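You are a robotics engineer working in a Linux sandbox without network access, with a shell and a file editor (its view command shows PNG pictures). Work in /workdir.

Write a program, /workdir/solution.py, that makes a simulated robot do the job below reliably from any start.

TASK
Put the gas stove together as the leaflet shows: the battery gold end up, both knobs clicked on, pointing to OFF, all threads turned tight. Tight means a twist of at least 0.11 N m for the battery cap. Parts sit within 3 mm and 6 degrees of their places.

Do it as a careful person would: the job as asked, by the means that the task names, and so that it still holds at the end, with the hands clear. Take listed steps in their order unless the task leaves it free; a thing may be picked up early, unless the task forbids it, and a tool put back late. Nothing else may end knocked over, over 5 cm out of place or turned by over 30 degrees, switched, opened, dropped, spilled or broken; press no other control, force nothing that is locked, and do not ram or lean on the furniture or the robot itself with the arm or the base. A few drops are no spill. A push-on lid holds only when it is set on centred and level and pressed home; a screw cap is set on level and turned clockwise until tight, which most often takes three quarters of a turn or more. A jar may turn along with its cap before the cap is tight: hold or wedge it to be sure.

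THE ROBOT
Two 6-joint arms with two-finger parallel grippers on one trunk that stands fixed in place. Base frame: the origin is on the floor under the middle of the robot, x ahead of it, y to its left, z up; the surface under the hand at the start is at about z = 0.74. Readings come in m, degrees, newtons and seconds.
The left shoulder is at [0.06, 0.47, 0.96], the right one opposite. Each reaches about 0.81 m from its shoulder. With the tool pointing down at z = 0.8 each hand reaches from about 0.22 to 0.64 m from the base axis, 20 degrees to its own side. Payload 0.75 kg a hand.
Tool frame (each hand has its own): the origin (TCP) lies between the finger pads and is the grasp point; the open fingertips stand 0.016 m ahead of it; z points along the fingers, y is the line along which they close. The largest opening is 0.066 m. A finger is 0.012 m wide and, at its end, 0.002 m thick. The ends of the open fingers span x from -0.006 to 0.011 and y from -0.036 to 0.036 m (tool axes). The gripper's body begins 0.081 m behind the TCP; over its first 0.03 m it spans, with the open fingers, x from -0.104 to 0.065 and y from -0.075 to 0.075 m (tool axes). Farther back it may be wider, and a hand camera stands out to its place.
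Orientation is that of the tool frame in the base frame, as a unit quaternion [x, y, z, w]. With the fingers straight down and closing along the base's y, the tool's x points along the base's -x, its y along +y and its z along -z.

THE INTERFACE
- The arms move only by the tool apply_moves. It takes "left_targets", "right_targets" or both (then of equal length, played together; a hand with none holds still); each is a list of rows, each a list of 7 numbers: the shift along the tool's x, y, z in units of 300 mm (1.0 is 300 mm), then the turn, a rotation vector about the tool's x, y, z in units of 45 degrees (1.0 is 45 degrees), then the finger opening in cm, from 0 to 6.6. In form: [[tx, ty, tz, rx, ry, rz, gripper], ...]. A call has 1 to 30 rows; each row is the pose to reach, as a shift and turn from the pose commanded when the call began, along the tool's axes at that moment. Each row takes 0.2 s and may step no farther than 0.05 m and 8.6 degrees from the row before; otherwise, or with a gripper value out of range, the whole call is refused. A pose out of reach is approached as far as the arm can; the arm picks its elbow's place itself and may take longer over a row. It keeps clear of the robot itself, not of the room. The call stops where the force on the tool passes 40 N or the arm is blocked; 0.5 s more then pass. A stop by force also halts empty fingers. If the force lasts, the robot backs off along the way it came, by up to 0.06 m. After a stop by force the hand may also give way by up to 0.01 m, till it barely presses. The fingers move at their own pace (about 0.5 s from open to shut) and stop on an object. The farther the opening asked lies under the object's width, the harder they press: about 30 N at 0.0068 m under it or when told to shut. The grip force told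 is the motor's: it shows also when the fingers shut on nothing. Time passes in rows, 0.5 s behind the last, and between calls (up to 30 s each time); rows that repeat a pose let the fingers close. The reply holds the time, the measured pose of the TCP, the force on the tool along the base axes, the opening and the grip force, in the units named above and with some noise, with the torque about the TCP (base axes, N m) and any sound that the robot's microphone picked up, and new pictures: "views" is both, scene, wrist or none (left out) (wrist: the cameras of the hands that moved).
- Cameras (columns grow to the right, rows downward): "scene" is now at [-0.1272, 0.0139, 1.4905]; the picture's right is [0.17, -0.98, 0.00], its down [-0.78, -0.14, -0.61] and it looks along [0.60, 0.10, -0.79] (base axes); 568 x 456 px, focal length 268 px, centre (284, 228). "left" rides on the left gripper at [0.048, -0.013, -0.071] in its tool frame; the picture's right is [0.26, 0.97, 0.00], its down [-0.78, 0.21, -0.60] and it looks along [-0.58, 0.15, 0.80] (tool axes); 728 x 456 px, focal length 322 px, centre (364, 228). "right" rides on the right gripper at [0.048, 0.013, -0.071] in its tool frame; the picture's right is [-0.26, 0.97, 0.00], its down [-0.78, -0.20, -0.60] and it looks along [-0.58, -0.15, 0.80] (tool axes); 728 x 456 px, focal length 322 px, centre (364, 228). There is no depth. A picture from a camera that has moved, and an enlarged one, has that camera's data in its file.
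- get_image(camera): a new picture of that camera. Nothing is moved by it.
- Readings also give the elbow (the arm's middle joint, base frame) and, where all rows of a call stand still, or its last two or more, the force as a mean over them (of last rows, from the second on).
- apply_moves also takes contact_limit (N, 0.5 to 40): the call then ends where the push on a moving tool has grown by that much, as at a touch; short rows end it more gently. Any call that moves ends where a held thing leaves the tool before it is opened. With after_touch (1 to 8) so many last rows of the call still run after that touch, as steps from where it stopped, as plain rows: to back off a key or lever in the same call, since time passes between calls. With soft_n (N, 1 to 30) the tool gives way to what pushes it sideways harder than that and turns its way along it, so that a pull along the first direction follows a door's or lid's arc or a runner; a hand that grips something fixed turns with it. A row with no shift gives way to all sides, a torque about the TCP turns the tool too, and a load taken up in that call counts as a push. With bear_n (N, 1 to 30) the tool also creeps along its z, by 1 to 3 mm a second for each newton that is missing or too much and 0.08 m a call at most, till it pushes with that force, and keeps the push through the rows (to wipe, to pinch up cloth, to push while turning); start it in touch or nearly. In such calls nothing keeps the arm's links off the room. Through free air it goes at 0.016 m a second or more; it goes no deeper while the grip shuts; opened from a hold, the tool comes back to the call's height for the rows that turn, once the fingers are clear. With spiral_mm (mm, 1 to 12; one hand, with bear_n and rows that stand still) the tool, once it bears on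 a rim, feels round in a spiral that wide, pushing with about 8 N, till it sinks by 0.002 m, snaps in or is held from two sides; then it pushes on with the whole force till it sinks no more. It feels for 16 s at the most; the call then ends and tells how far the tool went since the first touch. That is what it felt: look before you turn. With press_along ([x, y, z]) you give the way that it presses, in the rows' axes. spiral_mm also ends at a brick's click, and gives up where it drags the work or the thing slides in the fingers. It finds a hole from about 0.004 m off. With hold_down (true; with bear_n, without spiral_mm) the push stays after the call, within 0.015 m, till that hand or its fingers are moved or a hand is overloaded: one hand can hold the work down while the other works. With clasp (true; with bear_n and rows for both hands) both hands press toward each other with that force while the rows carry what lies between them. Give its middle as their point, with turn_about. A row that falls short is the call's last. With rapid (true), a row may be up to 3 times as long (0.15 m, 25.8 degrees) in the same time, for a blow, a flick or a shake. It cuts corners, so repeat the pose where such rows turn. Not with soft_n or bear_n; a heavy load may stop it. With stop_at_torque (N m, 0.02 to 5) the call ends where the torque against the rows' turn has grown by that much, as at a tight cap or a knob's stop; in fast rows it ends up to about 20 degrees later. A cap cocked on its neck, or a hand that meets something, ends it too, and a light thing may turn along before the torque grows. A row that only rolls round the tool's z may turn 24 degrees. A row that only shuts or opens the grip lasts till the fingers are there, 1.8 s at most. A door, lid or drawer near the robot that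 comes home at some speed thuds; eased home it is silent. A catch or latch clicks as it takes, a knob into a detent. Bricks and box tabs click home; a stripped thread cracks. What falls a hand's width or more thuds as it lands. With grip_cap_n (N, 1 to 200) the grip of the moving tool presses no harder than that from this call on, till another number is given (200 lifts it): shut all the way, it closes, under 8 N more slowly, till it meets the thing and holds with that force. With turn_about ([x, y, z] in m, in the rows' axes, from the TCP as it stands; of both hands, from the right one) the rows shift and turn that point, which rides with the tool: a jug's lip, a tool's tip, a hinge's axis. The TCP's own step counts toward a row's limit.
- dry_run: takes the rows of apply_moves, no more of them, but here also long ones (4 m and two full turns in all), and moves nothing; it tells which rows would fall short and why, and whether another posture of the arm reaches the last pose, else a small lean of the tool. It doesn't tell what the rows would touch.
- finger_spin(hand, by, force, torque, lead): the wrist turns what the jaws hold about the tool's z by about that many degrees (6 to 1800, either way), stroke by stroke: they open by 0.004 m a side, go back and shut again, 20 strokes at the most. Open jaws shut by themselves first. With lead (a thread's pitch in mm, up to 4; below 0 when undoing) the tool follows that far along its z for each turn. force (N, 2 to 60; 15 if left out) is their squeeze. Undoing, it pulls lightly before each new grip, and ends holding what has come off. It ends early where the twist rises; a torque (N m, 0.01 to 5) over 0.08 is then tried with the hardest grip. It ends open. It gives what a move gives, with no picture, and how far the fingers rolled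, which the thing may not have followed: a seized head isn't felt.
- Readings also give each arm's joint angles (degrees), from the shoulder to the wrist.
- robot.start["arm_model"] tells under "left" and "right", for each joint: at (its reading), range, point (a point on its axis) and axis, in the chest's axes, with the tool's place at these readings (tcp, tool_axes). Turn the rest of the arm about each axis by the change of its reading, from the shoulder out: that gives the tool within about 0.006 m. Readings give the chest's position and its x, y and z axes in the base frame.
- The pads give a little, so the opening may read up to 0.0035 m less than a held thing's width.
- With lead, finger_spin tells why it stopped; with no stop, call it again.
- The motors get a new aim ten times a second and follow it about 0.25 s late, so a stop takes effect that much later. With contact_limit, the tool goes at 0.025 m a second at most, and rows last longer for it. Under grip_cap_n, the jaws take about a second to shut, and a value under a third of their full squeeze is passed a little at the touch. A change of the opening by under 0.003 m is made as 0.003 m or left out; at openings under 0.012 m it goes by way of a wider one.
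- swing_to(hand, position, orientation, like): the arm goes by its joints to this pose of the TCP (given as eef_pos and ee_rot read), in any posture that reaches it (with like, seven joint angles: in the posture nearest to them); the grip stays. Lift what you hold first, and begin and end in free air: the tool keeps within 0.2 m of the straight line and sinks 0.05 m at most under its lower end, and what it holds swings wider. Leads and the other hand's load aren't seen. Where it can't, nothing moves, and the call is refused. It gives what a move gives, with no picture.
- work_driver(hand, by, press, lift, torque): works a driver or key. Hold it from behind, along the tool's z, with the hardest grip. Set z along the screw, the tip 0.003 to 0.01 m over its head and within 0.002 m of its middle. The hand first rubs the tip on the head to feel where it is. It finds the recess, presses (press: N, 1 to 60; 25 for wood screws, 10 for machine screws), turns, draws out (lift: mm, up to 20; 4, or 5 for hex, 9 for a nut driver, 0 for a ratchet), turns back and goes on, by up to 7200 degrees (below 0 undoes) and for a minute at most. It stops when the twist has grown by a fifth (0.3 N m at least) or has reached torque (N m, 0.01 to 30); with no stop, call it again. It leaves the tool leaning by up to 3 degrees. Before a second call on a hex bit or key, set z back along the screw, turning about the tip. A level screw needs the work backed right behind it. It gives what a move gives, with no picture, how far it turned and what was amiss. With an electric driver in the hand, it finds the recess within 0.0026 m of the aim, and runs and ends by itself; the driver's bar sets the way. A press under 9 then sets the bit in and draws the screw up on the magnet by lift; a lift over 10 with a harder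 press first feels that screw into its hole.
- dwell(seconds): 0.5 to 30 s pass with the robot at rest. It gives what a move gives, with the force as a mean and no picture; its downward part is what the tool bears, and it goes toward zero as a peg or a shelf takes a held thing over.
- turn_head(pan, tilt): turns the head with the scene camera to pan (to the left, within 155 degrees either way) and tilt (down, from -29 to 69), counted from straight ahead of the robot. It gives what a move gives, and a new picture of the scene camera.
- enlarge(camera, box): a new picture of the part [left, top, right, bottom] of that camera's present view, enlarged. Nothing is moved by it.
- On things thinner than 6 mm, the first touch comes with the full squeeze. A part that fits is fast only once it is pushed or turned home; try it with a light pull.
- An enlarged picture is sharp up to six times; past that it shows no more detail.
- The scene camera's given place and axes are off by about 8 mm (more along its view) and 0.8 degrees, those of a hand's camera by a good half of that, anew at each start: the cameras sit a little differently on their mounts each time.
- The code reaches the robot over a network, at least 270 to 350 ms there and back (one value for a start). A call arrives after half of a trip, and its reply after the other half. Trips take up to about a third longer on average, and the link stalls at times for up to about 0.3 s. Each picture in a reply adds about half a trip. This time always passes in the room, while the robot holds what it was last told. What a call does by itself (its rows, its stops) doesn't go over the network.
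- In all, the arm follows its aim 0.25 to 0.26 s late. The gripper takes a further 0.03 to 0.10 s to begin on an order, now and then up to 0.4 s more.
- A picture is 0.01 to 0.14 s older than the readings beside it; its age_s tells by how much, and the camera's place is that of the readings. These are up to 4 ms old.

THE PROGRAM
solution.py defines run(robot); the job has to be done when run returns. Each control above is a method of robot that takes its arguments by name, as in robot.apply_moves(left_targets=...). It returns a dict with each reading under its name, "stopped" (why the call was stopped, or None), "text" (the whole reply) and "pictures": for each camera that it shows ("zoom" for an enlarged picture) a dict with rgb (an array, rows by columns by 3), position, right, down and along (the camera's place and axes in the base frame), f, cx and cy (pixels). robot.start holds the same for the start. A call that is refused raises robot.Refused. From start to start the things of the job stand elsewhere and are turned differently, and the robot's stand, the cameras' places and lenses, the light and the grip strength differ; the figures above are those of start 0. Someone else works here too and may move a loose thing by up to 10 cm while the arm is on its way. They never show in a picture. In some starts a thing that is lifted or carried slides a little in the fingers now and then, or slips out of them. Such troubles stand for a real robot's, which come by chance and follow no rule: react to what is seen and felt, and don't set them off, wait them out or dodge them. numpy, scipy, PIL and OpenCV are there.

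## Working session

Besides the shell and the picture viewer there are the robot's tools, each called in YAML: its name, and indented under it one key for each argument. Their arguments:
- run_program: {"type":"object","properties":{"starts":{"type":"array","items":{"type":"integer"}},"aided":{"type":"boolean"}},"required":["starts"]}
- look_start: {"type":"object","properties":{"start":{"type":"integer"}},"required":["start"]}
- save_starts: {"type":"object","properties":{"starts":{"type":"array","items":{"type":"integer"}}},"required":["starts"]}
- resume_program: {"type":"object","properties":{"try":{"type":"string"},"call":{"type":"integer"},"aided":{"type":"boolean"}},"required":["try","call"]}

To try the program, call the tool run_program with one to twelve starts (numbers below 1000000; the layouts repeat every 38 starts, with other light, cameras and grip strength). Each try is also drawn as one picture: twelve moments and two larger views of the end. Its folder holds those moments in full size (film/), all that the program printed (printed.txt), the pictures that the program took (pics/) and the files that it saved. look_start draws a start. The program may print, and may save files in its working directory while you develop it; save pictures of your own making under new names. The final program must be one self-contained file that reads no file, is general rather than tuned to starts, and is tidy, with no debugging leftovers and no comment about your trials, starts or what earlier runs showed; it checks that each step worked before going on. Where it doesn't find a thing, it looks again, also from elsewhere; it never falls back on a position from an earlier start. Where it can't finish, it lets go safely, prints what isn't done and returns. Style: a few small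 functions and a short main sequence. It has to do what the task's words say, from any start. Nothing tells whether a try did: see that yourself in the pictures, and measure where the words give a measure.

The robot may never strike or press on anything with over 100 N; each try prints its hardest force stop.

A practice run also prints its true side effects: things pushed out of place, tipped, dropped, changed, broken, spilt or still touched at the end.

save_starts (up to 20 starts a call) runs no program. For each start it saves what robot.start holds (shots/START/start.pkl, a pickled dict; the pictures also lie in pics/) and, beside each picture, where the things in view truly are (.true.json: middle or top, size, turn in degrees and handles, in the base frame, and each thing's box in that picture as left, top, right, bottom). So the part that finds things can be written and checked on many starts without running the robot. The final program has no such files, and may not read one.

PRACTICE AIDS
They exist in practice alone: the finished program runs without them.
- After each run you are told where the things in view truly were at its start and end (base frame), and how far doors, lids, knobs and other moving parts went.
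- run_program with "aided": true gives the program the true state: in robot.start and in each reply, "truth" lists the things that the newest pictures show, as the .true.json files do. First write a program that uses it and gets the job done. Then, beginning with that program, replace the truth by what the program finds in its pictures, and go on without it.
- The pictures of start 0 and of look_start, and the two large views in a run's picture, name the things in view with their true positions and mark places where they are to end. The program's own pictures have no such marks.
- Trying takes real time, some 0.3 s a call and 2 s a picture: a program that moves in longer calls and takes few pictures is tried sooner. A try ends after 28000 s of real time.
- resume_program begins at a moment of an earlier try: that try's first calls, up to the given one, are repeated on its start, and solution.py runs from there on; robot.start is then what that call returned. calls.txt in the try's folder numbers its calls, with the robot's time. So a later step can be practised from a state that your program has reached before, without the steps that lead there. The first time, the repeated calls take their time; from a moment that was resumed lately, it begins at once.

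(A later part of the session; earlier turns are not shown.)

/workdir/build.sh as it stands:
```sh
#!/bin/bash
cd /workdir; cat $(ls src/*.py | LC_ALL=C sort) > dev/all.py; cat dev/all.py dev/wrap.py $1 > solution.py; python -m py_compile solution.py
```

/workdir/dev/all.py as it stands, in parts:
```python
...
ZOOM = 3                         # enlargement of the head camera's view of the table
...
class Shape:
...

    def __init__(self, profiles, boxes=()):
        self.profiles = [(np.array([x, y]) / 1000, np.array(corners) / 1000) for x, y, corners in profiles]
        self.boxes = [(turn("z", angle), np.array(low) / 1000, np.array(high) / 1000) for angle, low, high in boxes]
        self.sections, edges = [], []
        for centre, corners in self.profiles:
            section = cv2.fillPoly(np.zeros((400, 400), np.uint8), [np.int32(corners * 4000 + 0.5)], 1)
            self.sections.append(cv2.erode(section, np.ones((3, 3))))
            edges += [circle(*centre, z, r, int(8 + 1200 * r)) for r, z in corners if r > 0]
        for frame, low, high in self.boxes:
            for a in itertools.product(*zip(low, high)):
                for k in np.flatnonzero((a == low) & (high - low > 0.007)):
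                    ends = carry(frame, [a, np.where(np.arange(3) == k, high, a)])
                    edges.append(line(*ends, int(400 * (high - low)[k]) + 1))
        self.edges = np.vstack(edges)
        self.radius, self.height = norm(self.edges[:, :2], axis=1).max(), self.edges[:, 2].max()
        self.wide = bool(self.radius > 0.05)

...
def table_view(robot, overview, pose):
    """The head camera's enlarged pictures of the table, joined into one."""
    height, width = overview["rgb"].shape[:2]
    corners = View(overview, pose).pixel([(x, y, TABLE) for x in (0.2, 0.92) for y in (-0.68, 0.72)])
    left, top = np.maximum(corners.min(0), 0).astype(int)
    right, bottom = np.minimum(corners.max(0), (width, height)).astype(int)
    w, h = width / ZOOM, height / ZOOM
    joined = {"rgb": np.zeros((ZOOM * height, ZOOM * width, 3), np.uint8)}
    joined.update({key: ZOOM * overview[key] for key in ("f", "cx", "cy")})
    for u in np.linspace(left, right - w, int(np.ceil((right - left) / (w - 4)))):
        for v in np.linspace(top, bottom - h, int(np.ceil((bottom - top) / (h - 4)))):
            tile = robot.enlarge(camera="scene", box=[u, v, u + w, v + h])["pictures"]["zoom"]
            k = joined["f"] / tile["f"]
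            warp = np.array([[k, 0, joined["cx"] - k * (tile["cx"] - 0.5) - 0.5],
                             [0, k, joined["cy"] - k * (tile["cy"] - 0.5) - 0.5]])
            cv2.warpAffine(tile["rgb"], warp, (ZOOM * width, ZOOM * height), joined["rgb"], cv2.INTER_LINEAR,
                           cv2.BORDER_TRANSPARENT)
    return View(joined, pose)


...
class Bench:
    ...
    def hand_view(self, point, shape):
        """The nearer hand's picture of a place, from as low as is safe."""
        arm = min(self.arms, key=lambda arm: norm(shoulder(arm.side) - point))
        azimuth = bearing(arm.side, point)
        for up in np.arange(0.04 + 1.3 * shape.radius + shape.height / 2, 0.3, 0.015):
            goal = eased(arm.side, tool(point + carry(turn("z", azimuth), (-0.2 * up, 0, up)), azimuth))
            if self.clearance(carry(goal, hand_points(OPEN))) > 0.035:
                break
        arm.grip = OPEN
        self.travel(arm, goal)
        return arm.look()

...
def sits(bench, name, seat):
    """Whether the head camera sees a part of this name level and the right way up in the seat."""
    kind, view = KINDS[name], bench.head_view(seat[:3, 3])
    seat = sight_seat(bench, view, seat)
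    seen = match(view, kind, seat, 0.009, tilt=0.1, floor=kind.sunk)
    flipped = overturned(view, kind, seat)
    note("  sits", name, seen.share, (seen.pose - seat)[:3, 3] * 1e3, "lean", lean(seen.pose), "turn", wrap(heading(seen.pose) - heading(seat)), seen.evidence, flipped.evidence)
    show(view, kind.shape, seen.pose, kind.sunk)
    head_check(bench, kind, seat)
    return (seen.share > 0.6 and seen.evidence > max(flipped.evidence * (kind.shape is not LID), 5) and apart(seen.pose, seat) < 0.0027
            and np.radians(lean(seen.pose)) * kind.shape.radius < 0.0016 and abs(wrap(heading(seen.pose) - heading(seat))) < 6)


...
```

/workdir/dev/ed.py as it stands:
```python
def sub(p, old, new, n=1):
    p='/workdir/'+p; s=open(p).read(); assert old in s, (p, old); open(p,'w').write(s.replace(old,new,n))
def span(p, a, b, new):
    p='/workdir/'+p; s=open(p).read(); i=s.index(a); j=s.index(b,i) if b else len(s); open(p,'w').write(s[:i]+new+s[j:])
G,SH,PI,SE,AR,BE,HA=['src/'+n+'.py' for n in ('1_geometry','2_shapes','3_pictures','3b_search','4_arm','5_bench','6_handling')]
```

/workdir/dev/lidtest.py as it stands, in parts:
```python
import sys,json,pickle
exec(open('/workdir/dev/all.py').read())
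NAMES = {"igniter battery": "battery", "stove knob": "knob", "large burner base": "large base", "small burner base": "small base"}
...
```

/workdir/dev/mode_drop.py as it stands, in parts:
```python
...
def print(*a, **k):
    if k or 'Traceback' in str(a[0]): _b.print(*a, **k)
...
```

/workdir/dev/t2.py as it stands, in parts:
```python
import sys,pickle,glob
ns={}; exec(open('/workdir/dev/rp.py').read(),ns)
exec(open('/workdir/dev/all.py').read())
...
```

```bash
cd /workdir && export OMP_NUM_THREADS=1 && cat > dev/mem.py <<'E'
import sys,resource,tracemalloc,io,contextlib,functools,time
ns={}; exec(open('/workdir/dev/rp.py').read(),ns)
run,upto=sys.argv[1],int(sys.argv[2]); L=ns['loadrun'](run)[:upto]; g={}; exec(open('/workdir/dev/all.py').read(),g)
for n in ('show','keep','head_check','heard'): g[n]=lambda *a:None
N=[]
g['note']=lambda *a: N.append(a)
P={}
def watch(owner,name):
    f=owner[name] if isinstance(owner,dict) else getattr(owner,name)
    def w(*a,**k):
        base=tracemalloc.get_traced_memory()[0]; tracemalloc.reset_peak(); r=f(*a,**k); p=tracemalloc.get_traced_memory()[1]
        P[name]=max(P.get(name,(0,0)),(p>>20,(p-base)>>20)); return r
    owner.__setitem__(name,w) if isinstance(owner,dict) else setattr(owner,name,w)
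if len(sys.argv)>3:
    for n in ('scan','changes','holes','__init__'): watch(g['View'],n)
    for n in ('painted','grid'): watch(g,n)
    watch(g['Bench'],'clearance'); watch(g['Shape'],'outline'); tracemalloc.start()
print('base',resource.getrusage(0).ru_maxrss>>10); R=ns['Replay'](L); t=time.process_time()
try:
    with contextlib.redirect_stdout(io.StringIO()): g['run'](R)
except Exception as e: print('ended',R.i,repr(e)[:80])
print('maxrss',resource.getrusage(0).ru_maxrss>>10,P,'cpu',round(time.process_time()-t))
import hashlib; print(hashlib.md5(repr([a for a in N if a[0] in ('found','leads','  at','plan')]).encode()).hexdigest())
E
(python dev/mem.py 031_start196 110 > dev/t0.txt & python dev/mem.py 031_start196 110 t > dev/t1.txt; wait); cat dev/t0.txt dev/t1.txt
```

```text
base 106
ended 110 End()
maxrss 432 {} cpu 40
3115bbd25eeb72227eb4789f9983e116
base 106
ended 110 End()
maxrss 435 {'__init__': (186, 7), 'holes': (65, 26), 'outline': (179, 0), 'grid': (183, 0), 'scan': (289, 151), 'painted': (180, 2), 'clearance': (178, 0), 'changes': (146, 35)} cpu 66
3115bbd25eeb72227eb4789f9983e116
```

```bash
cd /workdir && for s in 175 176 195; do echo == $s; grep -B4 "TROUBLE.*sit right\|TROUBLE.*way" runs/031_start$s/notes.txt | grep -v -E "settle" | sed 's/  */ /g' | cut -c1-150; done
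```

```text
== 175
[245] down [ 0.85 -1.92 2.53] [-0.8 1. 4.8]
[247] wiggle 0.002 [-0.17 -2.41 1.02] [ 7. -7. 1.]
[253] sits drip ring 0.86 [ 3.94 -4.13 0.05] lean 2.2 turn -0.0001 121.81 4.2
[253] TROUBLE drip ring it does not sit right
--
[299] wiggle peck [-2.43 1.22 2.01] [-5.8 5.2 3.8]
[302] wiggle peck [ 1.08 -3.86 1.98] [ 2.2 -2.2 6.5]
[308] sits drip ring 0.86 [ 6.03 -3.69 0.07] lean 2.12 turn -0.0001 122.9 16.42
[308] TROUBLE drip ring it does not sit right
== 176
[228] down [0. 0.99 0.51] [-1. -0.4 4.5]
[234] sits drip ring 0.9 [6.54 3.33 0.05] lean 2.08 turn 0.0 136.16 19.66
[234] TROUBLE drip ring it does not sit right
--
[304] TROUBLE large base something is in the fingers' way
--
[535] wiggle 0.002 [ 2.27 -0.63 1.58] [ 8.9 -10.6 -0.4]
[538] centred [0.67 0.82 3.86] [ 0.1 -0.8 -1.3]
[544] sits small burner cap 0.73 [ 3.28 1.43 -0. ] lean 1.16 turn 0.0001 -1.26 -12.76
[544] TROUBLE small burner cap it does not sit right
== 195
[445] down [ 0.54 -0.87 0.29] [-0.2 0.1 2.8]
[447] centred [0.31 0.24 1.4 ] [-7.5 8.1 0. ]
[453] sits small burner cap 0.94 [ 3.45 -0.3 0.01] lean 1.5 turn 0.0001 17.62 8.73
[453] TROUBLE small burner cap it does not sit right
--
[486] down [-0.28 0.14 0.97] [1. 0.5 1.4]
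[489] centred [-0.1 -0.82 0.59] [ 7.5 6.2 -1.2]
[495] sits small burner cap 0.7 [ 3.42 -1.45 0.01] lean 0.94 turn 0.0001 -4.71 4.24
[495] TROUBLE small burner cap it does not sit right
```

```bash
cd /workdir && export OMP_NUM_THREADS=1 && python - <<'E'
exec(open('/workdir/dev/ed.py').read())
sub(PI,'''    joined = {"rgb": np.zeros((ZOOM * height, ZOOM * width, 3), np.uint8)}
    joined.update({key: ZOOM * overview[key] for key in ("f", "cx", "cy")})
''','''    rgb = np.zeros((ZOOM * max(bottom - top, int(h)), ZOOM * (right - left), 3), np.uint8)
    joined = {"rgb": rgb, "f": ZOOM * overview["f"], "cx": ZOOM * (overview["cx"] - left), "cy": ZOOM * (overview["cy"] - top)}
''')
sub(PI,'''            cv2.warpAffine(tile["rgb"], warp, (ZOOM * width, ZOOM * height), joined["rgb"], cv2.INTER_LINEAR,
                           cv2.BORDER_TRANSPARENT)
''','''            cv2.warpAffine(tile["rgb"], warp, rgb.shape[1::-1], rgb, cv2.INTER_LINEAR, cv2.BORDER_TRANSPARENT)
''')
E
./build.sh; cp dev/t1.txt dev/t1_old.txt
(python dev/mem.py 031_start196 110 > dev/t0.txt;  timeout 450 python dev/stocktest.py '031*' >> dev/t0.txt 2>&1 ) & (timeout 560 python dev/stocktest.py '024*' '027*' '023*' '020*' '019*' > dev/t1.txt 2>&1); wait; sed 's/np.float64//g' dev/t0.txt dev/t1.txt | cut -c1-110
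```

```text
base 106
ended 110 End()
maxrss 260 {} cpu 35
ddf4b3b1c1322271d677f93a3cf886cd
172 0.99 14 [] supports [(0.84), (0.86)] unmatched [] 14
175 0.99 14 [] supports [(0.85), (0.87)] unmatched [] 12
176 0.98 14 [] supports [(0.87), (0.87)] unmatched [] 12
178 0.99 14 [] supports [(0.84), (0.86)] unmatched [] 11
Traceback (most recent call last):
  File "/workdir/dev/stocktest.py", line 7, in <module>
    s=int(d.split('start')[1]); L=ns['loadrun'](d)
                                  ~~~~~~~~~~~~~^^^
  File "<string>", line 20, in loadrun
FileNotFoundError: [Errno 2] No such file or directory: '/workdir/runs/031_start180/log.pkl'
100 0.98 14 [] supports [(0.85), (0.85)] unmatched [] 13
101 0.98 14 [] supports [(0.84), (0.88)] unmatched [] 12
102 0.99 14 [] supports [(0.83), (0.85)] unmatched [] 12
103 0.92 14 [] supports [(0.85), (0.86)] unmatched [] 13
96 1.0 14 [] supports [(0.82), (0.85)] unmatched [] 13
97 0.99 14 [] supports [(0.82), (0.85)] unmatched [] 14
98 0.99 14 [] supports [(0.82), (0.86)] unmatched [] 13
99 0.95 14 [] supports [(0.88), (0.86)] unmatched [] 13
103 0.99 14 [] supports [(0.85), (0.86)] unmatched [] 12
104 0.99 14 [] supports [(0.86), (0.87)] unmatched [] 13
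105 0.99 14 [] supports [(0.83), (0.84)] unmatched [] 12
106 0.99 14 [] supports [(0.85), (0.82)] unmatched [] 14
107 0.98 13 ['small burner cap'] supports [(0.85), (0.88)] unmatched [] 14
108 1.0 14 [] supports [(0.86), (0.84)] unmatched [] 14
109 0.99 14 [] supports [(0.85), (0.83)] unmatched [] 13
110 0.98 14 [] supports [(0.85), (0.83)] unmatched [] 11
111 0.99 14 [] supports [(0.84), (0.85)] unmatched [] 13
112 0.99 14 [] supports [(0.83), (0.87)] unmatched [] 12
113 1.0 14 [] supports [(0.84), (0.82)] unmatched [] 11
114 0.99 14 [] supports [(0.84), (0.84)] unmatched [] 13
115 0.98 14 [] supports [(0.83), (0.84)] unmatched [] 14
116 0.99 14 [] supports [(0.88), (0.77)] unmatched [] 14
117 1.0 14 [] supports [(0.86), (0.84)] unmatched [] 11
118 0.99 14 [] supports [(0.83), (0.85)] unmatched [] 12
120 0.98 14 [] supports [(0.81), (0.83)] unmatched [] 13
130 0.98 14 [] supports [(0.82), (0.84)] unmatched [] 13
132 0.99 14 [] supports [(0.83), (0.85)] unmatched [] 13
139 0.98 14 [] supports [(0.83), (0.84)] unmatched [] 11
145 0.98 13 ['small burner cap'] supports [(0.85), (0.87)] unmatched [] 13
146 0.99 14 [] supports [(0.84), (0.82)] unmatched [] 13
148 0.98 14 [] supports [(0.83), (0.82)] unmatched [] 12
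152 0.99 14 [] supports [(0.85), (0.84)] unmatched [] 11
157 0.99 14 [] supports [(0.82), (0.83)] unmatched [] 10
161 0.99 14 [] supports [(0.82), (0.82)] unmatched [] 13
```

```bash
cd /workdir && export OMP_NUM_THREADS=1 && cat >> dev/mem.py <<'E'
print([(a[1],round(float(a[2]),2),round(float(a[3]))) for a in N if a[0]=='found'][-4:], sum(a[0]=='found' for a in N))
E
(python dev/mem.py 024_start145 70 > dev/t0.txt; python dev/mem.py 031_start195 70 >> dev/t0.txt) & (python dev/mem.py 020_start107 70 > dev/t1.txt; grep -c found runs/020_start107/notes.txt >> dev/t1.txt;  grep "found small burner" runs/020_start107/notes.txt >> dev/t1.txt); wait; cat dev/t0.txt dev/t1.txt | cut -c1-200
```

```text
base 104
ended 70 End()
maxrss 238 {} cpu 21
d84b9d97a153fd72d960951af212e370
[('knob', 1.0, 44), ('battery cap', 1.0, 29), ('large burner cap', 1.0, 23), ('small burner cap', 1.0, 14)] 14
base 106
ended 70 End()
maxrss 208 {} cpu 16
4c177dfa648e415784b4403ac6317de0
[('small base', 0.72, 39), ('battery cap', 1.0, 31), ('small burner cap', 1.0, 24), ('large burner cap', 1.0, 24)] 14
base 104
ended 5 AssertionError((5, 'enlarge', 'get_image'))
maxrss 110 {} cpu 0
d751713988987e9331980363e24189ce
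[] 0
14
[66] found small burner cap 1.0 14.84 [228.96 349.42 740.  ]
```

```bash
cd /workdir && ./build.sh && python dev/final.py && cp dev/final_solution.py solution.py && python -m py_compile solution.py && cp -r src src_bak10 && md5sum solution.py
```

```text
unused top: {'run'}
unused methods: []
unused attrs: set()
locate_leaflet unused {'eye'}
sight_fingers unused {'eye'}
overlook unused {'eye'}
1445 lines; longest [(143, 666), (139, 674), (138, 1136), (137, 1055), (137, 1049), (135, 1336), (135, 941), (134, 298), (133, 1091), (133, 944), (131, 1001), (131, 359)] over120: 50
41f8aab9e0194ea72a90a91f9b9c22fa  solution.py
```

run_program:
  starts: [190,191,192,193,194,206,208,211,212,218,221,223]

```text
start 190: the program ran to its end; ended at 1031 s after 593 calls; force stops 0; side effects: none; picture: runs/032_start190/film.png
truly, at the start (base frame, m): drip ring middle [0.429, -0.276, 0.748], turned 104.0 degrees; large burner base middle [0.228, -0.258, 0.752], turned 91.0 degrees; large flame ring middle [0.506, -0.423, 0.749], turned -97.0 degrees; large burner cap middle [0.299, -0.307, 0.748], turned 85.0 degrees; pan support middle [0.663, -0.337, 0.772], turned -168.0 degrees; drip ring middle [0.492, 0.488, 0.748], turned -159.0 degrees; small burner base middle [0.252, 0.455, 0.752], turned 163.0 degrees; small flame ring middle [0.306, 0.579, 0.749], turned -170.0 degrees; small burner cap middle [0.352, 0.404, 0.748], turned -57.0 degrees; pan support middle [0.735, 0.396, 0.772], turned -114.0 degrees; igniter battery middle [0.264, 0.379, 0.765], turned 71.0 degrees; stove knob middle [0.291, 0.193, 0.754], turned -68.0 degrees; stove knob middle [0.256, 0.079, 0.754], turned 26.0 degrees; battery cap middle [0.253, -0.047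, 0.752], turned 34.0 degrees; gas stove middle [0.465, 0.089, 0.785], turned -90.0 degrees
truly, at the end (base frame, m): drip ring middle [0.491, -0.035, 0.818], turned 140.0 degrees; large burner base middle [0.49, 0.235, 0.826], turned 60.0 degrees; large flame ring middle [0.49, 0.235, 0.84], turned -118.0 degrees; large burner cap middle [0.49, 0.235, 0.85], turned 81.0 degrees; pan support middle [0.491, -0.034, 0.835], turned -180.0 degrees; drip ring middle [0.49, 0.235, 0.818], turned -177.0 degrees; small burner base middle [0.489, -0.035, 0.826], turned -137.0 degrees; small flame ring middle [0.49, -0.035, 0.84], turned 58.0 degrees; small burner cap middle [0.49, -0.035, 0.85], turned -31.0 degrees; pan support middle [0.491, 0.236, 0.835], turned 180.0 degrees; stove knob middle [0.365, 0.161, 0.824], turned -91.0 degrees; stove knob middle [0.365, 0.039, 0.824], turned -89.0 degrees; battery cap middle [0.535, 0.1, 0.822], turned 63.0 degrees
The stove is put together.

start 191: the program ran to its end; ended at 1069 s after 684 calls; force stops 0; side effects: none; picture: runs/032_start191/film.png
truly, at the start (base frame, m): drip ring middle [0.478, -0.318, 0.748], turned 98.0 degrees; large burner base middle [0.298, -0.345, 0.752], turned -126.0 degrees; large flame ring middle [0.423, -0.455, 0.749], turned 156.0 degrees; large burner cap middle [0.295, -0.165, 0.748], turned 110.0 degrees; pan support middle [0.745, -0.414, 0.772], turned -146.0 degrees; drip ring middle [0.554, 0.446, 0.748], turned -72.0 degrees; small burner base middle [0.344, 0.351, 0.752], turned -130.0 degrees; small flame ring middle [0.335, 0.527, 0.749], turned 179.0 degrees; small burner cap middle [0.434, 0.443, 0.748], turned -172.0 degrees; pan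 support middle [0.74, 0.43, 0.772], turned 2.0 degrees; igniter battery middle [0.305, 0.154, 0.765], turned 167.0 degrees; stove knob middle [0.319, 0.035, 0.754], turned 15.0 degrees; stove knob middle [0.419, 0.345, 0.754], turned -6.0 degrees; battery cap middle [0.277, -0.049, 0.752], turned -37.0 degrees; gas stove middle [0.515, 0.039, 0.785], turned -90.0 degrees
truly, at the end (base frame, m): drip ring middle [0.541, -0.085, 0.818], turned 174.0 degrees; large burner base middle [0.539, 0.185, 0.826], turned -103.0 degrees; large flame ring middle [0.539, 0.185, 0.84], turned -97.0 degrees; large burner cap middle [0.54, 0.184, 0.85], turned 149.0 degrees; pan support middle [0.542, -0.084, 0.835], turned -90.0 degrees; drip ring middle [0.54, 0.186, 0.818], turned -129.0 degrees; small burner base middle [0.54, -0.085, 0.826], turned 142.0 degrees; small flame ring middle [0.539, -0.085, 0.84], turned 113.0 degrees; small burner cap middle [0.539, -0.084, 0.85], turned -157.0 degrees; pan support middle [0.542, 0.184, 0.835], turned 0.0 degrees; stove knob middle [0.415, -0.011, 0.824], turned -88.0 degrees; stove knob middle [0.415, 0.111, 0.824], turned -91.0 degrees; battery cap middle [0.585, 0.05, 0.822], turned 22.0 degrees
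drip ring: the fingers did not close on it
The stove is put together.

start 192: the program ran to its end; ended at 1081 s after 652 calls; force stops 0; side effects: none; picture: runs/032_start192/film.png
truly, at the start (base frame, m): drip ring middle [0.549, -0.447, 0.748], turned -60.0 degrees; large burner base middle [0.334, -0.37, 0.752], turned 178.0 degrees; large flame ring middle [0.315, -0.496, 0.749], turned 128.0 degrees; large burner cap middle [0.306, -0.262, 0.748], turned -156.0 degrees; pan support middle [0.771, -0.415, 0.772], turned 165.0 degrees; drip ring middle [0.449, 0.315, 0.748], turned 170.0 degrees; small burner base middle [0.267, 0.427, 0.752], turned 121.0 degrees; small flame ring middle [0.382, 0.449, 0.749], turned 96.0 degrees; small burner cap middle [0.591, 0.281, 0.748], turned 132.0 degrees; pan support middle [0.651, 0.428, 0.772], turned -87.0 degrees; igniter battery middle [0.303, 0.072, 0.765], turned 53.0 degrees; stove knob middle [0.294, -0.057, 0.754], turned 144.0 degrees; stove knob middle [0.308, 0.017, 0.754], turned -103.0 degrees; battery cap middle [0.336, -0.159, 0.752], turned -140.0 degrees; gas stove middle [0.515, -0.061, 0.785], turned -90.0 degrees
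truly, at the end (base frame, m): drip ring middle [0.541, -0.184, 0.818], turned -15.0 degrees; large burner base middle [0.539, 0.084, 0.826], turned -93.0 degrees; large flame ring middle [0.538, 0.083, 0.84], turned -93.0 degrees; large burner cap middle [0.538, 0.083, 0.85], turned -42.0 degrees; pan support middle [0.54, -0.185, 0.835], turned -180.0 degrees; drip ring middle [0.539, 0.086, 0.818], turned 125.0 degrees; small burner base middle [0.539, -0.185, 0.826], turned -4.0 degrees; small flame ring middle [0.539, -0.185, 0.84], turned 40.0 degrees; small burner cap middle [0.54, -0.185, 0.85], turned 59.0 degrees; pan support middle [0.541, 0.084, 0.835], turned -90.0 degrees; stove knob middle [0.415, -0.111, 0.824], turned -89.0 degrees; stove knob middle [0.415, 0.011, 0.824], turned -91.0 degrees; battery cap middle [0.585, -0.05, 0.822], turned -103.0 degrees
The stove is put together.

start 193: the program ran to its end; ended at 982 s after 588 calls; force stops 0; side effects: none; picture: runs/032_start193/film.png
truly, at the start (base frame, m): drip ring middle [0.413, -0.294, 0.748], turned -95.0 degrees; large burner base middle [0.264, -0.196, 0.752], turned 84.0 degrees; large flame ring middle [0.276, -0.312, 0.749], turned 77.0 degrees; large burner cap middle [0.284, -0.097, 0.748], turned 121.0 degrees; pan support middle [0.648, -0.332, 0.772], turned 41.0 degrees; drip ring middle [0.432, 0.557, 0.748], turned -34.0 degrees; small burner base middle [0.272, 0.465, 0.752], turned 111.0 degrees; small flame ring middle [0.241, 0.556, 0.749], turned -29.0 degrees; small burner cap middle [0.231, 0.279, 0.748], turned 57.0 degrees; pan support middle [0.667, 0.503, 0.772], turned 76.0 degrees; igniter battery middle [0.287, 0.346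, 0.765], turned -10.0 degrees; stove knob middle [0.282, 0.138, 0.754], turned -128.0 degrees; stove knob middle [0.243, 0.217, 0.754], turned 129.0 degrees; battery cap middle [0.281, -0.016, 0.752], turned -121.0 degrees; gas stove middle [0.465, 0.089, 0.785], turned -90.0 degrees; stove leaflet middle [0.735, 0.082, 0.873], turned -87.0 degrees
truly, at the end (base frame, m): drip ring middle [0.49, -0.035, 0.818], turned -48.0 degrees; large burner base middle [0.491, 0.235, 0.826], turned 61.0 degrees; large flame ring middle [0.49, 0.236, 0.84], turned 26.0 degrees; large burner cap middle [0.49, 0.236, 0.85], turned 99.0 degrees; pan support middle [0.491, -0.033, 0.835], turned 90.0 degrees; drip ring middle [0.491, 0.234, 0.818], turned -74.0 degrees; small burner base middle [0.49, -0.035, 0.826], turned 152.0 degrees; small flame ring middle [0.491, -0.035, 0.84], turned 153.0 degrees; small burner cap middle [0.491, -0.036, 0.85], turned 146.0 degrees; pan support middle [0.492, 0.233, 0.835], turned 0.0 degrees; stove knob middle [0.365, 0.039, 0.824], turned -91.0 degrees; stove knob middle [0.365, 0.161, 0.824], turned -91.0 degrees; battery cap middle [0.535, 0.1, 0.822], turned -139.0 degrees
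The stove is put together.

start 194: the program ran to its end; ended at 1023 s after 608 calls; force stops 0; side effects: none; picture: runs/032_start194/film.png
truly, at the start (base frame, m): drip ring middle [0.445, -0.328, 0.748], turned -101.0 degrees; large burner base middle [0.428, -0.501, 0.752], turned -99.0 degrees; large flame ring middle [0.286, -0.321, 0.749], turned 120.0 degrees; large burner cap middle [0.328, -0.087, 0.748], turned 60.0 degrees; pan support middle [0.656, -0.378, 0.772], turned 5.0 degrees; drip ring middle [0.473, 0.444, 0.748], turned -123.0 degrees; small burner base middle [0.324, 0.378, 0.752], turned 12.0 degrees; small flame ring middle [0.297, 0.487, 0.749], turned 7.0 degrees; small burner cap middle [0.329, 0.194, 0.748], turned 15.0 degrees; pan support middle [0.71, 0.409, 0.772], turned 96.0 degrees; igniter battery middle [0.276, 0.144, 0.765], turned 104.0 degrees; stove knob middle [0.301, 0.001, 0.754], turned 123.0 degrees; stove knob middle [0.328, 0.098, 0.754], turned -100.0 degrees; battery cap middle [0.29, -0.188, 0.752], turned 23.0 degrees; gas stove middle [0.515, 0.039, 0.785], turned -90.0 degrees
truly, at the end (base frame, m): drip ring middle [0.541, -0.085, 0.818], turned -56.0 degrees; large burner base middle [0.539, 0.185, 0.826], turned -24.0 degrees; large flame ring middle [0.539, 0.184, 0.84], turned -123.0 degrees; large burner cap middle [0.54, 0.183, 0.85], turned 63.0 degrees; pan support middle [0.542, -0.084, 0.835], turned 0.0 degrees; drip ring middle [0.54, 0.184, 0.818], turned -162.0 degrees; small burner base middle [0.539, -0.086, 0.826], turned -91.0 degrees; small flame ring middle [0.539, -0.085, 0.84], turned -63.0 degrees; small burner cap middle [0.539, -0.086,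 0.85], turned 31.0 degrees; pan support middle [0.541, 0.184, 0.835], turned 90.0 degrees; stove knob middle [0.415, -0.012, 0.824], turned -90.0 degrees; stove knob middle [0.415, 0.111, 0.824], turned -90.0 degrees; battery cap middle [0.585, 0.05, 0.822], turned 55.0 degrees
large base: stopped in row 7 (left hand): the held thing left the tool; the commanded pose is now the measured one
The stove is put together.

start 206: the program ran to its end; ended at 1148 s after 704 calls; force stops 0; side effects: none; picture: runs/032_start206/film.png
truly, at the start (base frame, m): drip ring middle [0.467, -0.37, 0.748], turned -76.0 degrees; large burner base middle [0.316, -0.309, 0.752], turned -89.0 degrees; large flame ring middle [0.306, -0.417, 0.749], turned 126.0 degrees; large burner cap middle [0.295, -0.229, 0.748], turned -91.0 degrees; pan support middle [0.685, -0.432, 0.772], turned -97.0 degrees; drip ring middle [0.43, 0.492, 0.748], turned -25.0 degrees; small burner base middle [0.298, 0.32, 0.752], turned 83.0 degrees; small flame ring middle [0.29, 0.479, 0.749], turned -152.0 degrees; small burner cap middle [0.434, 0.351, 0.748], turned -165.0 degrees; pan support middle [0.639, 0.368, 0.772], turned -86.0 degrees; igniter battery middle [0.274, 0.07, 0.765], turned -3.0 degrees; stove knob middle [0.292, -0.095, 0.754], turned -169.0 degrees; stove knob middle [0.508, 0.343, 0.754], turned -38.0 degrees; battery cap middle [0.309, 0.157, 0.752], turned -170.0 degrees; gas stove middle [0.515, -0.011, 0.785], turned -90.0 degrees
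truly, at the end (base frame, m): drip ring middle [0.541, -0.135, 0.818], turned -27.0 degrees; large burner base middle [0.54, 0.136, 0.826], turned -84.0 degrees; large flame ring middle [0.54, 0.136, 0.84], turned -172.0 degrees; large burner cap middle [0.54, 0.136, 0.85], turned -77.0 degrees; pan support middle [0.54, -0.136, 0.835], turned -90.0 degrees; drip ring middle [0.54, 0.136, 0.818], turned -97.0 degrees; small burner base middle [0.541, -0.135, 0.826], turned 72.0 degrees; small flame ring middle [0.541, -0.135, 0.84], turned 162.0 degrees; small burner cap middle [0.54, -0.135, 0.85], turned 155.0 degrees; pan support middle [0.541, 0.134, 0.835], turned -90.0 degrees; stove knob middle [0.415, -0.061, 0.824], turned -91.0 degrees; stove knob middle [0.415, 0.061, 0.824], turned -89.0 degrees; battery cap middle [0.585, 0.0, 0.822], turned 157.0 degrees
large base: it is no longer as it was seen
The stove is put together.

start 208: the program ran to its end; ended at 1135 s after 609 calls; force stops 0; side effects: none; picture: runs/032_start208/film.png
truly, at the start (base frame, m): drip ring middle [0.427, -0.388, 0.748], turned -92.0 degrees; large burner base middle [0.269, -0.303, 0.752], turned -118.0 degrees; large flame ring middle [0.363, -0.522, 0.749], turned -65.0 degrees; large burner cap middle [0.248, -0.208, 0.748], turned -94.0 degrees; pan support middle [0.724, -0.36, 0.772], turned 92.0 degrees; drip ring middle [0.456, 0.356, 0.748], turned -18.0 degrees; small burner base middle [0.258, 0.315, 0.752], turned 52.0 degrees; small flame ring middle [0.297, 0.513, 0.749], turned 147.0 degrees; small burner cap middle [0.251, 0.225, 0.748], turned 8.0 degrees; pan support middle [0.663, 0.424, 0.772], turned -10.0 degrees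; igniter battery middle [0.249, 0.38, 0.765], turned 168.0 degrees; stove knob middle [0.262, -0.061, 0.754], turned -115.0 degrees; stove knob middle [0.253, 0.152, 0.754], turned 140.0 degrees; battery cap middle [0.265, -0.147, 0.752], turned -90.0 degrees; gas stove middle [0.465, -0.011, 0.785], turned -90.0 degrees
truly, at the end (base frame, m): drip ring middle [0.489, -0.134, 0.818], turned -71.0 degrees; large burner base middle [0.49, 0.135, 0.826], turned -180.0 degrees; large flame ring middle [0.491, 0.134, 0.84], turned 83.0 degrees; large burner cap middle [0.492, 0.134, 0.85], turned -46.0 degrees; pan support middle [0.49, -0.133, 0.835], turned 90.0 degrees; drip ring middle [0.49, 0.135, 0.818], turned -26.0 degrees; small burner base middle [0.491, -0.135, 0.826], turned 113.0 degrees; small flame ring middle [0.492, -0.136, 0.84], turned -31.0 degrees; small burner cap middle [0.492, -0.136, 0.85], turned 91.0 degrees; pan support middle [0.492, 0.134, 0.835], turned -90.0 degrees; stove knob middle [0.365, -0.061, 0.824], turned -89.0 degrees; stove knob middle [0.365, 0.061, 0.824], turned -91.0 degrees; battery cap middle [0.535, 0.0, 0.822], turned 140.0 degrees
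large burner cap: it is no longer as it was seen
small burner cap: it does not sit right
The stove is put together.

start 211: the program ran to its end; ended at 1361 s after 733 calls; force stops 0; side effects: none; picture: runs/032_start211/film.png
truly, at the start (base frame, m): drip ring middle [0.412, -0.283, 0.748], turned -76.0 degrees; large burner base middle [0.28, -0.25, 0.752], turned -174.0 degrees; large flame ring middle [0.247, -0.421, 0.749], turned -2.0 degrees; large burner cap middle [0.243, -0.143, 0.748], turned -93.0 degrees; pan support middle [0.736, -0.296, 0.772], turned 124.0 degrees; drip ring middle [0.506, 0.518, 0.748], turned 155.0 degrees; small burner base middle [0.334, 0.398, 0.752], turned 80.0 degrees; small flame ring middle [0.368, 0.624, 0.749], turned 86.0 degrees; small burner cap middle [0.261, 0.324, 0.748], turned 34.0 degrees; pan support middle [0.736, 0.494, 0.772], turned 125.0 degrees; igniter battery middle [0.246, 0.484, 0.765], turned 113.0 degrees; stove knob middle [0.257, 0.212, 0.754], turned 14.0 degrees; stove knob middle [0.27, 0.036, 0.754], turned -20.0 degrees; battery cap middle [0.257, -0.033, 0.752], turned -113.0 degrees; gas stove middle [0.465, 0.089, 0.785], turned -90.0 degrees
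truly, at the end (base frame, m): drip ring middle [0.49, -0.034, 0.818], turned -33.0 degrees; large burner base middle [0.49, 0.234, 0.826], turned 138.0 degrees; large flame ring middle [0.491, 0.235, 0.84], turned 133.0 degrees; large burner cap middle [0.491, 0.236, 0.85], turned -111.0 degrees; pan support middle [0.49, -0.036, 0.835], turned 180.0 degrees; drip ring middle [0.491, 0.234, 0.818], turned 130.0 degrees; small burner base middle [0.49, -0.035, 0.826], turned 99.0 degrees; small flame ring middle [0.489, -0.034, 0.84], turned 59.0 degrees; small burner cap middle [0.489, -0.035, 0.85], turned 80.0 degrees; pan support middle [0.491, 0.234, 0.835], turned 90.0 degrees; stove knob middle [0.365, 0.161, 0.824], turned -90.0 degrees; stove knob middle [0.365, 0.039, 0.824], turned -91.0 degrees; battery cap middle [0.535, 0.1, 0.822], turned -61.0 degrees
battery: stopped in row 5 (left hand): the held thing left the tool; the commanded pose is now the measured one
large base: stopped in row 9 (left hand): the held thing left the tool; the commanded pose is now the measured one
large burner cap: it is no longer as it was seen
The stove is put together.

start 212: the program ran to its end; ended at 1126 s after 674 calls; force stops 0; side effects: none; picture: runs/032_start212/film.png
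truly, at the start (base frame, m): drip ring middle [0.431, -0.326, 0.748], turned -86.0 degrees; large burner base middle [0.269, -0.317, 0.752], turned -69.0 degrees; large flame ring middle [0.299, -0.424, 0.749], turned -66.0 degrees; large burner cap middle [0.328, -0.202, 0.748], turned 80.0 degrees; pan support middle [0.618, -0.389, 0.772], turned 92.0 degrees; drip ring middle [0.445, 0.424, 0.748], turned -77.0 degrees; small burner base middle [0.586, 0.423, 0.752], turned -71.0 degrees; small flame ring middle [0.392, 0.556, 0.749], turned -27.0 degrees; small burner cap middle [0.337, 0.293, 0.748], turned 149.0 degrees; pan support middle [0.777, 0.522, 0.772], turned 32.0 degrees; igniter battery middle [0.266, 0.295, 0.765], turned -117.0 degrees; stove knob middle [0.332, -0.017, 0.754], turned -22.0 degrees; stove knob middle [0.303, 0.13, 0.754], turned -21.0 degrees; battery cap middle [0.306, -0.091, 0.752], turned -96.0 degrees; gas stove middle [0.515, 0.039, 0.785], turned -90.0 degrees
truly, at the end (base frame, m): drip ring middle [0.541, -0.085, 0.818], turned -40.0 degrees; large burner base middle [0.54, 0.186, 0.826], turned -87.0 degrees; large flame ring middle [0.54, 0.184, 0.84], turned 96.0 degrees; large burner cap middle [0.54, 0.184, 0.85], turned 83.0 degrees; pan support middle [0.541, -0.085, 0.835], turned 90.0 degrees; drip ring middle [0.54, 0.184, 0.818], turned -113.0 degrees; small burner base middle [0.539, -0.085, 0.826], turned -70.0 degrees; small flame ring middle [0.539, -0.084, 0.84], turned -151.0 degrees; small burner cap middle [0.538, -0.084, 0.85], turned 57.0 degrees; pan support middle [0.541, 0.185, 0.835], turned 0.0 degrees; stove knob middle [0.415, -0.011, 0.824], turned -89.0 degrees; stove knob middle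 [0.415, 0.111, 0.824], turned -91.0 degrees; battery cap middle [0.585, 0.05, 0.822], turned -69.0 degrees
battery: it is no longer as it was seen
The stove is put together.

start 218: the program ran to its end; ended at 1261 s after 793 calls; force stops 0; side effects: none; picture: runs/032_start218/film.png
truly, at the start (base frame, m): drip ring middle [0.502, -0.383, 0.748], turned -74.0 degrees; large burner base middle [0.322, -0.469, 0.752], turned 13.0 degrees; large flame ring middle [0.308, -0.347, 0.749], turned 40.0 degrees; large burner cap middle [0.301, -0.245, 0.748], turned -95.0 degrees; pan support middle [0.715, -0.463, 0.772], turned -120.0 degrees; drip ring middle [0.421, 0.48, 0.748], turned 1.0 degrees; small burner base middle [0.323, 0.355, 0.752], turned -58.0 degrees; small flame ring middle [0.408, 0.34, 0.749], turned 30.0 degrees; small burner cap middle [0.336, 0.232, 0.748], turned 81.0 degrees; pan support middle [0.687, 0.387, 0.772], turned 70.0 degrees; igniter battery middle [0.322, 0.082, 0.765], turned 15.0 degrees; stove knob middle [0.34, -0.053, 0.754], turned 26.0 degrees; stove knob middle [0.317, 0.02, 0.754], turned -50.0 degrees; battery cap middle [0.3, -0.171, 0.752], turned -113.0 degrees; gas stove middle [0.515, -0.011, 0.785], turned -90.0 degrees
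truly, at the end (base frame, m): drip ring middle [0.54, -0.134, 0.818], turned -51.0 degrees; large burner base middle [0.54, 0.135, 0.826], turned 29.0 degrees; large flame ring middle [0.539, 0.135, 0.84], turned -145.0 degrees; large burner cap middle [0.54, 0.135, 0.85], turned -8.0 degrees; pan support middle [0.542, -0.134, 0.835], turned -90.0 degrees; drip ring middle [0.539, 0.136, 0.818], turned -69.0 degrees; small burner base middle [0.54, -0.135, 0.826], turned -88.0 degrees; small flame ring middle [0.54, -0.135, 0.84], turned -2.0 degrees; small burner cap middle [0.541, -0.134, 0.85], turned 23.0 degrees; pan support middle [0.54, 0.136, 0.835], turned 0.0 degrees; stove knob middle [0.415, -0.061, 0.824], turned -89.0 degrees; stove knob middle [0.415, 0.061, 0.824], turned -91.0 degrees; battery cap middle [0.585, 0.0, 0.822], turned -84.0 degrees
large flame ring: stopped in row 5 (left hand): the held thing left the tool; the commanded pose is now the measured one
The stove is put together.

start 221: the program ran to its end; ended at 310 s after 175 calls; force stops 0; side effects: none; picture: runs/032_start221/film.png
truly, at the start (base frame, m): drip ring middle [0.525, -0.285, 0.748], turned 0.0 degrees; large burner base middle [0.243, -0.215, 0.752], turned -158.0 degrees; large flame ring middle [0.266, -0.321, 0.749], turned -106.0 degrees; large burner cap middle [0.278, -0.097, 0.748], turned -108.0 degrees; pan support middle [0.725, -0.352, 0.772], turned -106.0 degrees; drip ring middle [0.422, 0.446, 0.748], turned -101.0 degrees; small burner base middle [0.321, 0.62, 0.752], turned -111.0 degrees; small flame ring middle [0.272, 0.49, 0.749], turned -57.0 degrees; small burner cap middle [0.226, 0.351, 0.748], turned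 145.0 degrees; pan support middle [0.659, 0.567, 0.772], turned 168.0 degrees; igniter battery middle [0.265, 0.231, 0.765], turned 104.0 degrees; stove knob middle [0.29, 0.059, 0.754], turned -32.0 degrees; stove knob middle [0.25, 0.165, 0.754], turned 8.0 degrees; battery cap middle [0.266, -0.004, 0.752], turned -81.0 degrees; gas stove middle [0.465, 0.089, 0.785], turned -90.0 degrees
truly, at the end (base frame, m): drip ring middle [0.525, -0.285, 0.748], turned 0.0 degrees; large burner base middle [0.243, -0.215, 0.752], turned -158.0 degrees; large flame ring middle [0.266, -0.321, 0.749], turned -106.0 degrees; large burner cap middle [0.278, -0.097, 0.748], turned -108.0 degrees; pan support middle [0.725, -0.352, 0.772], turned -106.0 degrees; drip ring middle [0.422, 0.446, 0.748], turned -101.0 degrees; small burner base middle [0.321, 0.62, 0.752], turned -111.0 degrees; small flame ring middle [0.272, 0.49, 0.749], turned -57.0 degrees; small burner cap middle [0.226, 0.351, 0.748], turned 145.0 degrees; pan support middle [0.659, 0.567, 0.772], turned 168.0 degrees; igniter battery middle [0.536, 0.099, 0.805], turned 162.0 degrees; stove knob middle [0.29, 0.059, 0.754], turned -32.0 degrees; stove knob middle [0.25, 0.165, 0.754], turned 8.0 degrees; puttu barrel middle [0.455, -0.84, 0.808], turned -90.0 degrees; puttu barrel middle [0.37, -0.88, 0.808], turned -90.0 degrees
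battery cap: it is no longer between the fingers
Stopped, as the battery cap could not be found. Not done: battery cap, drip ring, drip ring, large base, small base, large flame ring, small flame ring, large burner cap, small burner cap, pan support, pan support, knob, knob

start 223: the program ran to its end; ended at 1242 s after 741 calls; force stops 0; side effects: none; picture: runs/032_start223/film.png
truly, at the start (base frame, m): drip ring middle [0.475, -0.315, 0.748], turned -106.0 degrees; large burner base middle [0.276, -0.198, 0.752], turned 155.0 degrees; large flame ring middle [0.251, -0.386, 0.749], turned -11.0 degrees; large burner cap middle [0.26, -0.095, 0.748], turned -176.0 degrees; pan support middle [0.714, -0.312, 0.772], turned 110.0 degrees; drip ring middle [0.443, 0.474, 0.748], turned -104.0 degrees; small burner base middle [0.262, 0.386, 0.752], turned -133.0 degrees; small flame ring middle [0.341, 0.638, 0.749], turned 44.0 degrees; small burner cap middle [0.26, 0.265, 0.748], turned 26.0 degrees; pan support middle [0.691, 0.484, 0.772], turned 162.0 degrees; igniter battery middle [0.248, 0.501, 0.765], turned 156.0 degrees; stove knob middle [0.265, 0.075, 0.754], turned 139.0 degrees; stove knob middle [0.276, 0.195, 0.754], turned 145.0 degrees; battery cap middle [0.23, 0.004, 0.752], turned -107.0 degrees; gas stove middle [0.465, 0.089, 0.785], turned -90.0 degrees
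truly, at the end (base frame, m): drip ring middle [0.489, -0.034, 0.818], turned -51.0 degrees; large burner base middle [0.491, 0.235, 0.826], turned -117.0 degrees; large flame ring middle [0.492, 0.235, 0.84], turned 101.0 degrees; large burner cap middle [0.491, 0.235, 0.85], turned -150.0 degrees; pan support middle [0.488, -0.036, 0.835], turned 180.0 degrees; drip ring middle [0.491, 0.235, 0.818], turned -133.0 degrees; small burner base middle [0.49, -0.034, 0.826], turned -86.0 degrees; small flame ring middle [0.49, -0.034, 0.84], turned -95.0 degrees; small burner cap middle [0.489, -0.035, 0.85], turned -9.0 degrees; pan support middle [0.491, 0.234, 0.835], turned 90.0 degrees; stove knob middle [0.365, 0.039, 0.824], turned -89.0 degrees; stove knob middle [0.365, 0.161, 0.824], turned -91.0 degrees; battery cap middle [0.535, 0.1, 0.822], turned 10.0 degrees
battery: a pose was out of reach
large base: it is no longer as it was seen
The stove is put together.
```

```bash
cd /workdir && md5sum solution.py dev/final_solution.py && ls runs | tail -15 && cat runs/032_start221/printed.txt && tail -60 runs/032_start221/calls.txt | cut -c1-250
```

```text
41f8aab9e0194ea72a90a91f9b9c22fa  solution.py
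41f8aab9e0194ea72a90a91f9b9c22fa  dev/final_solution.py
031_start195
031_start196
031_start199
032_start190
032_start191
032_start192
032_start193
032_start194
032_start206
032_start208
032_start211
032_start212
032_start218
032_start221
032_start223
battery cap: it is no longer between the fingers
Stopped, as the battery cap could not be found. Not done: battery cap, drip ring, drip ring, large base, small base, large flame ring, small flame ring, large burner cap, small burner cap, pan support, pan support, knob, knob
116 194.8 s apply_moves
117 197.7 s apply_moves
118 200.3 s apply_moves
119 203.2 s apply_moves
120 205.8 s apply_moves
121 207.2 s apply_moves
122 208.7 s apply_moves
123 209.7 s apply_moves
124 212.2 s apply_moves
125 215.1 s apply_moves
126 216.1 s apply_moves
127 217.1 s apply_moves
128 219.2 s apply_moves
129 221.4 s apply_moves
130 222.5 s apply_moves
131 224.9 s apply_moves
132 227.8 s apply_moves
133 228.8 s apply_moves
134 231.2 s apply_moves
135 233.7 s apply_moves
136 235.8 s apply_moves
137 237.2 s apply_moves
138 238.2 s apply_moves
139 243.7 s apply_moves
140 244.1 s enlarge
141 244.6 s enlarge
142 245.1 s enlarge
143 245.6 s enlarge
144 246.1 s enlarge
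145 246.6 s enlarge
146 255.0 s apply_moves
147 255.3 s get_image
148 262.1 s apply_moves
149 262.4 s enlarge
150 262.9 s enlarge
151 263.4 s enlarge
152 263.9 s enlarge
153 264.4 s enlarge
154 264.9 s enlarge
155 269.2 s apply_moves
156 269.5 s get_image
157 273.6 s apply_moves
158 277.5 s apply_moves
159 277.9 s get_image
160 282.0 s apply_moves
161 285.0 s apply_moves
162 285.4 s get_image
163 288.7 s apply_moves
164 291.6 s apply_moves
165 291.9 s get_image
166 295.4 s apply_moves
167 298.1 s apply_moves
168 298.4 s get_image
169 301.3 s apply_moves
170 304.0 s apply_moves
171 304.3 s get_image
172 306.0 s apply_moves
173 307.0 s apply_moves
174 308.4 s apply_moves
175 309.5 s apply_moves
```

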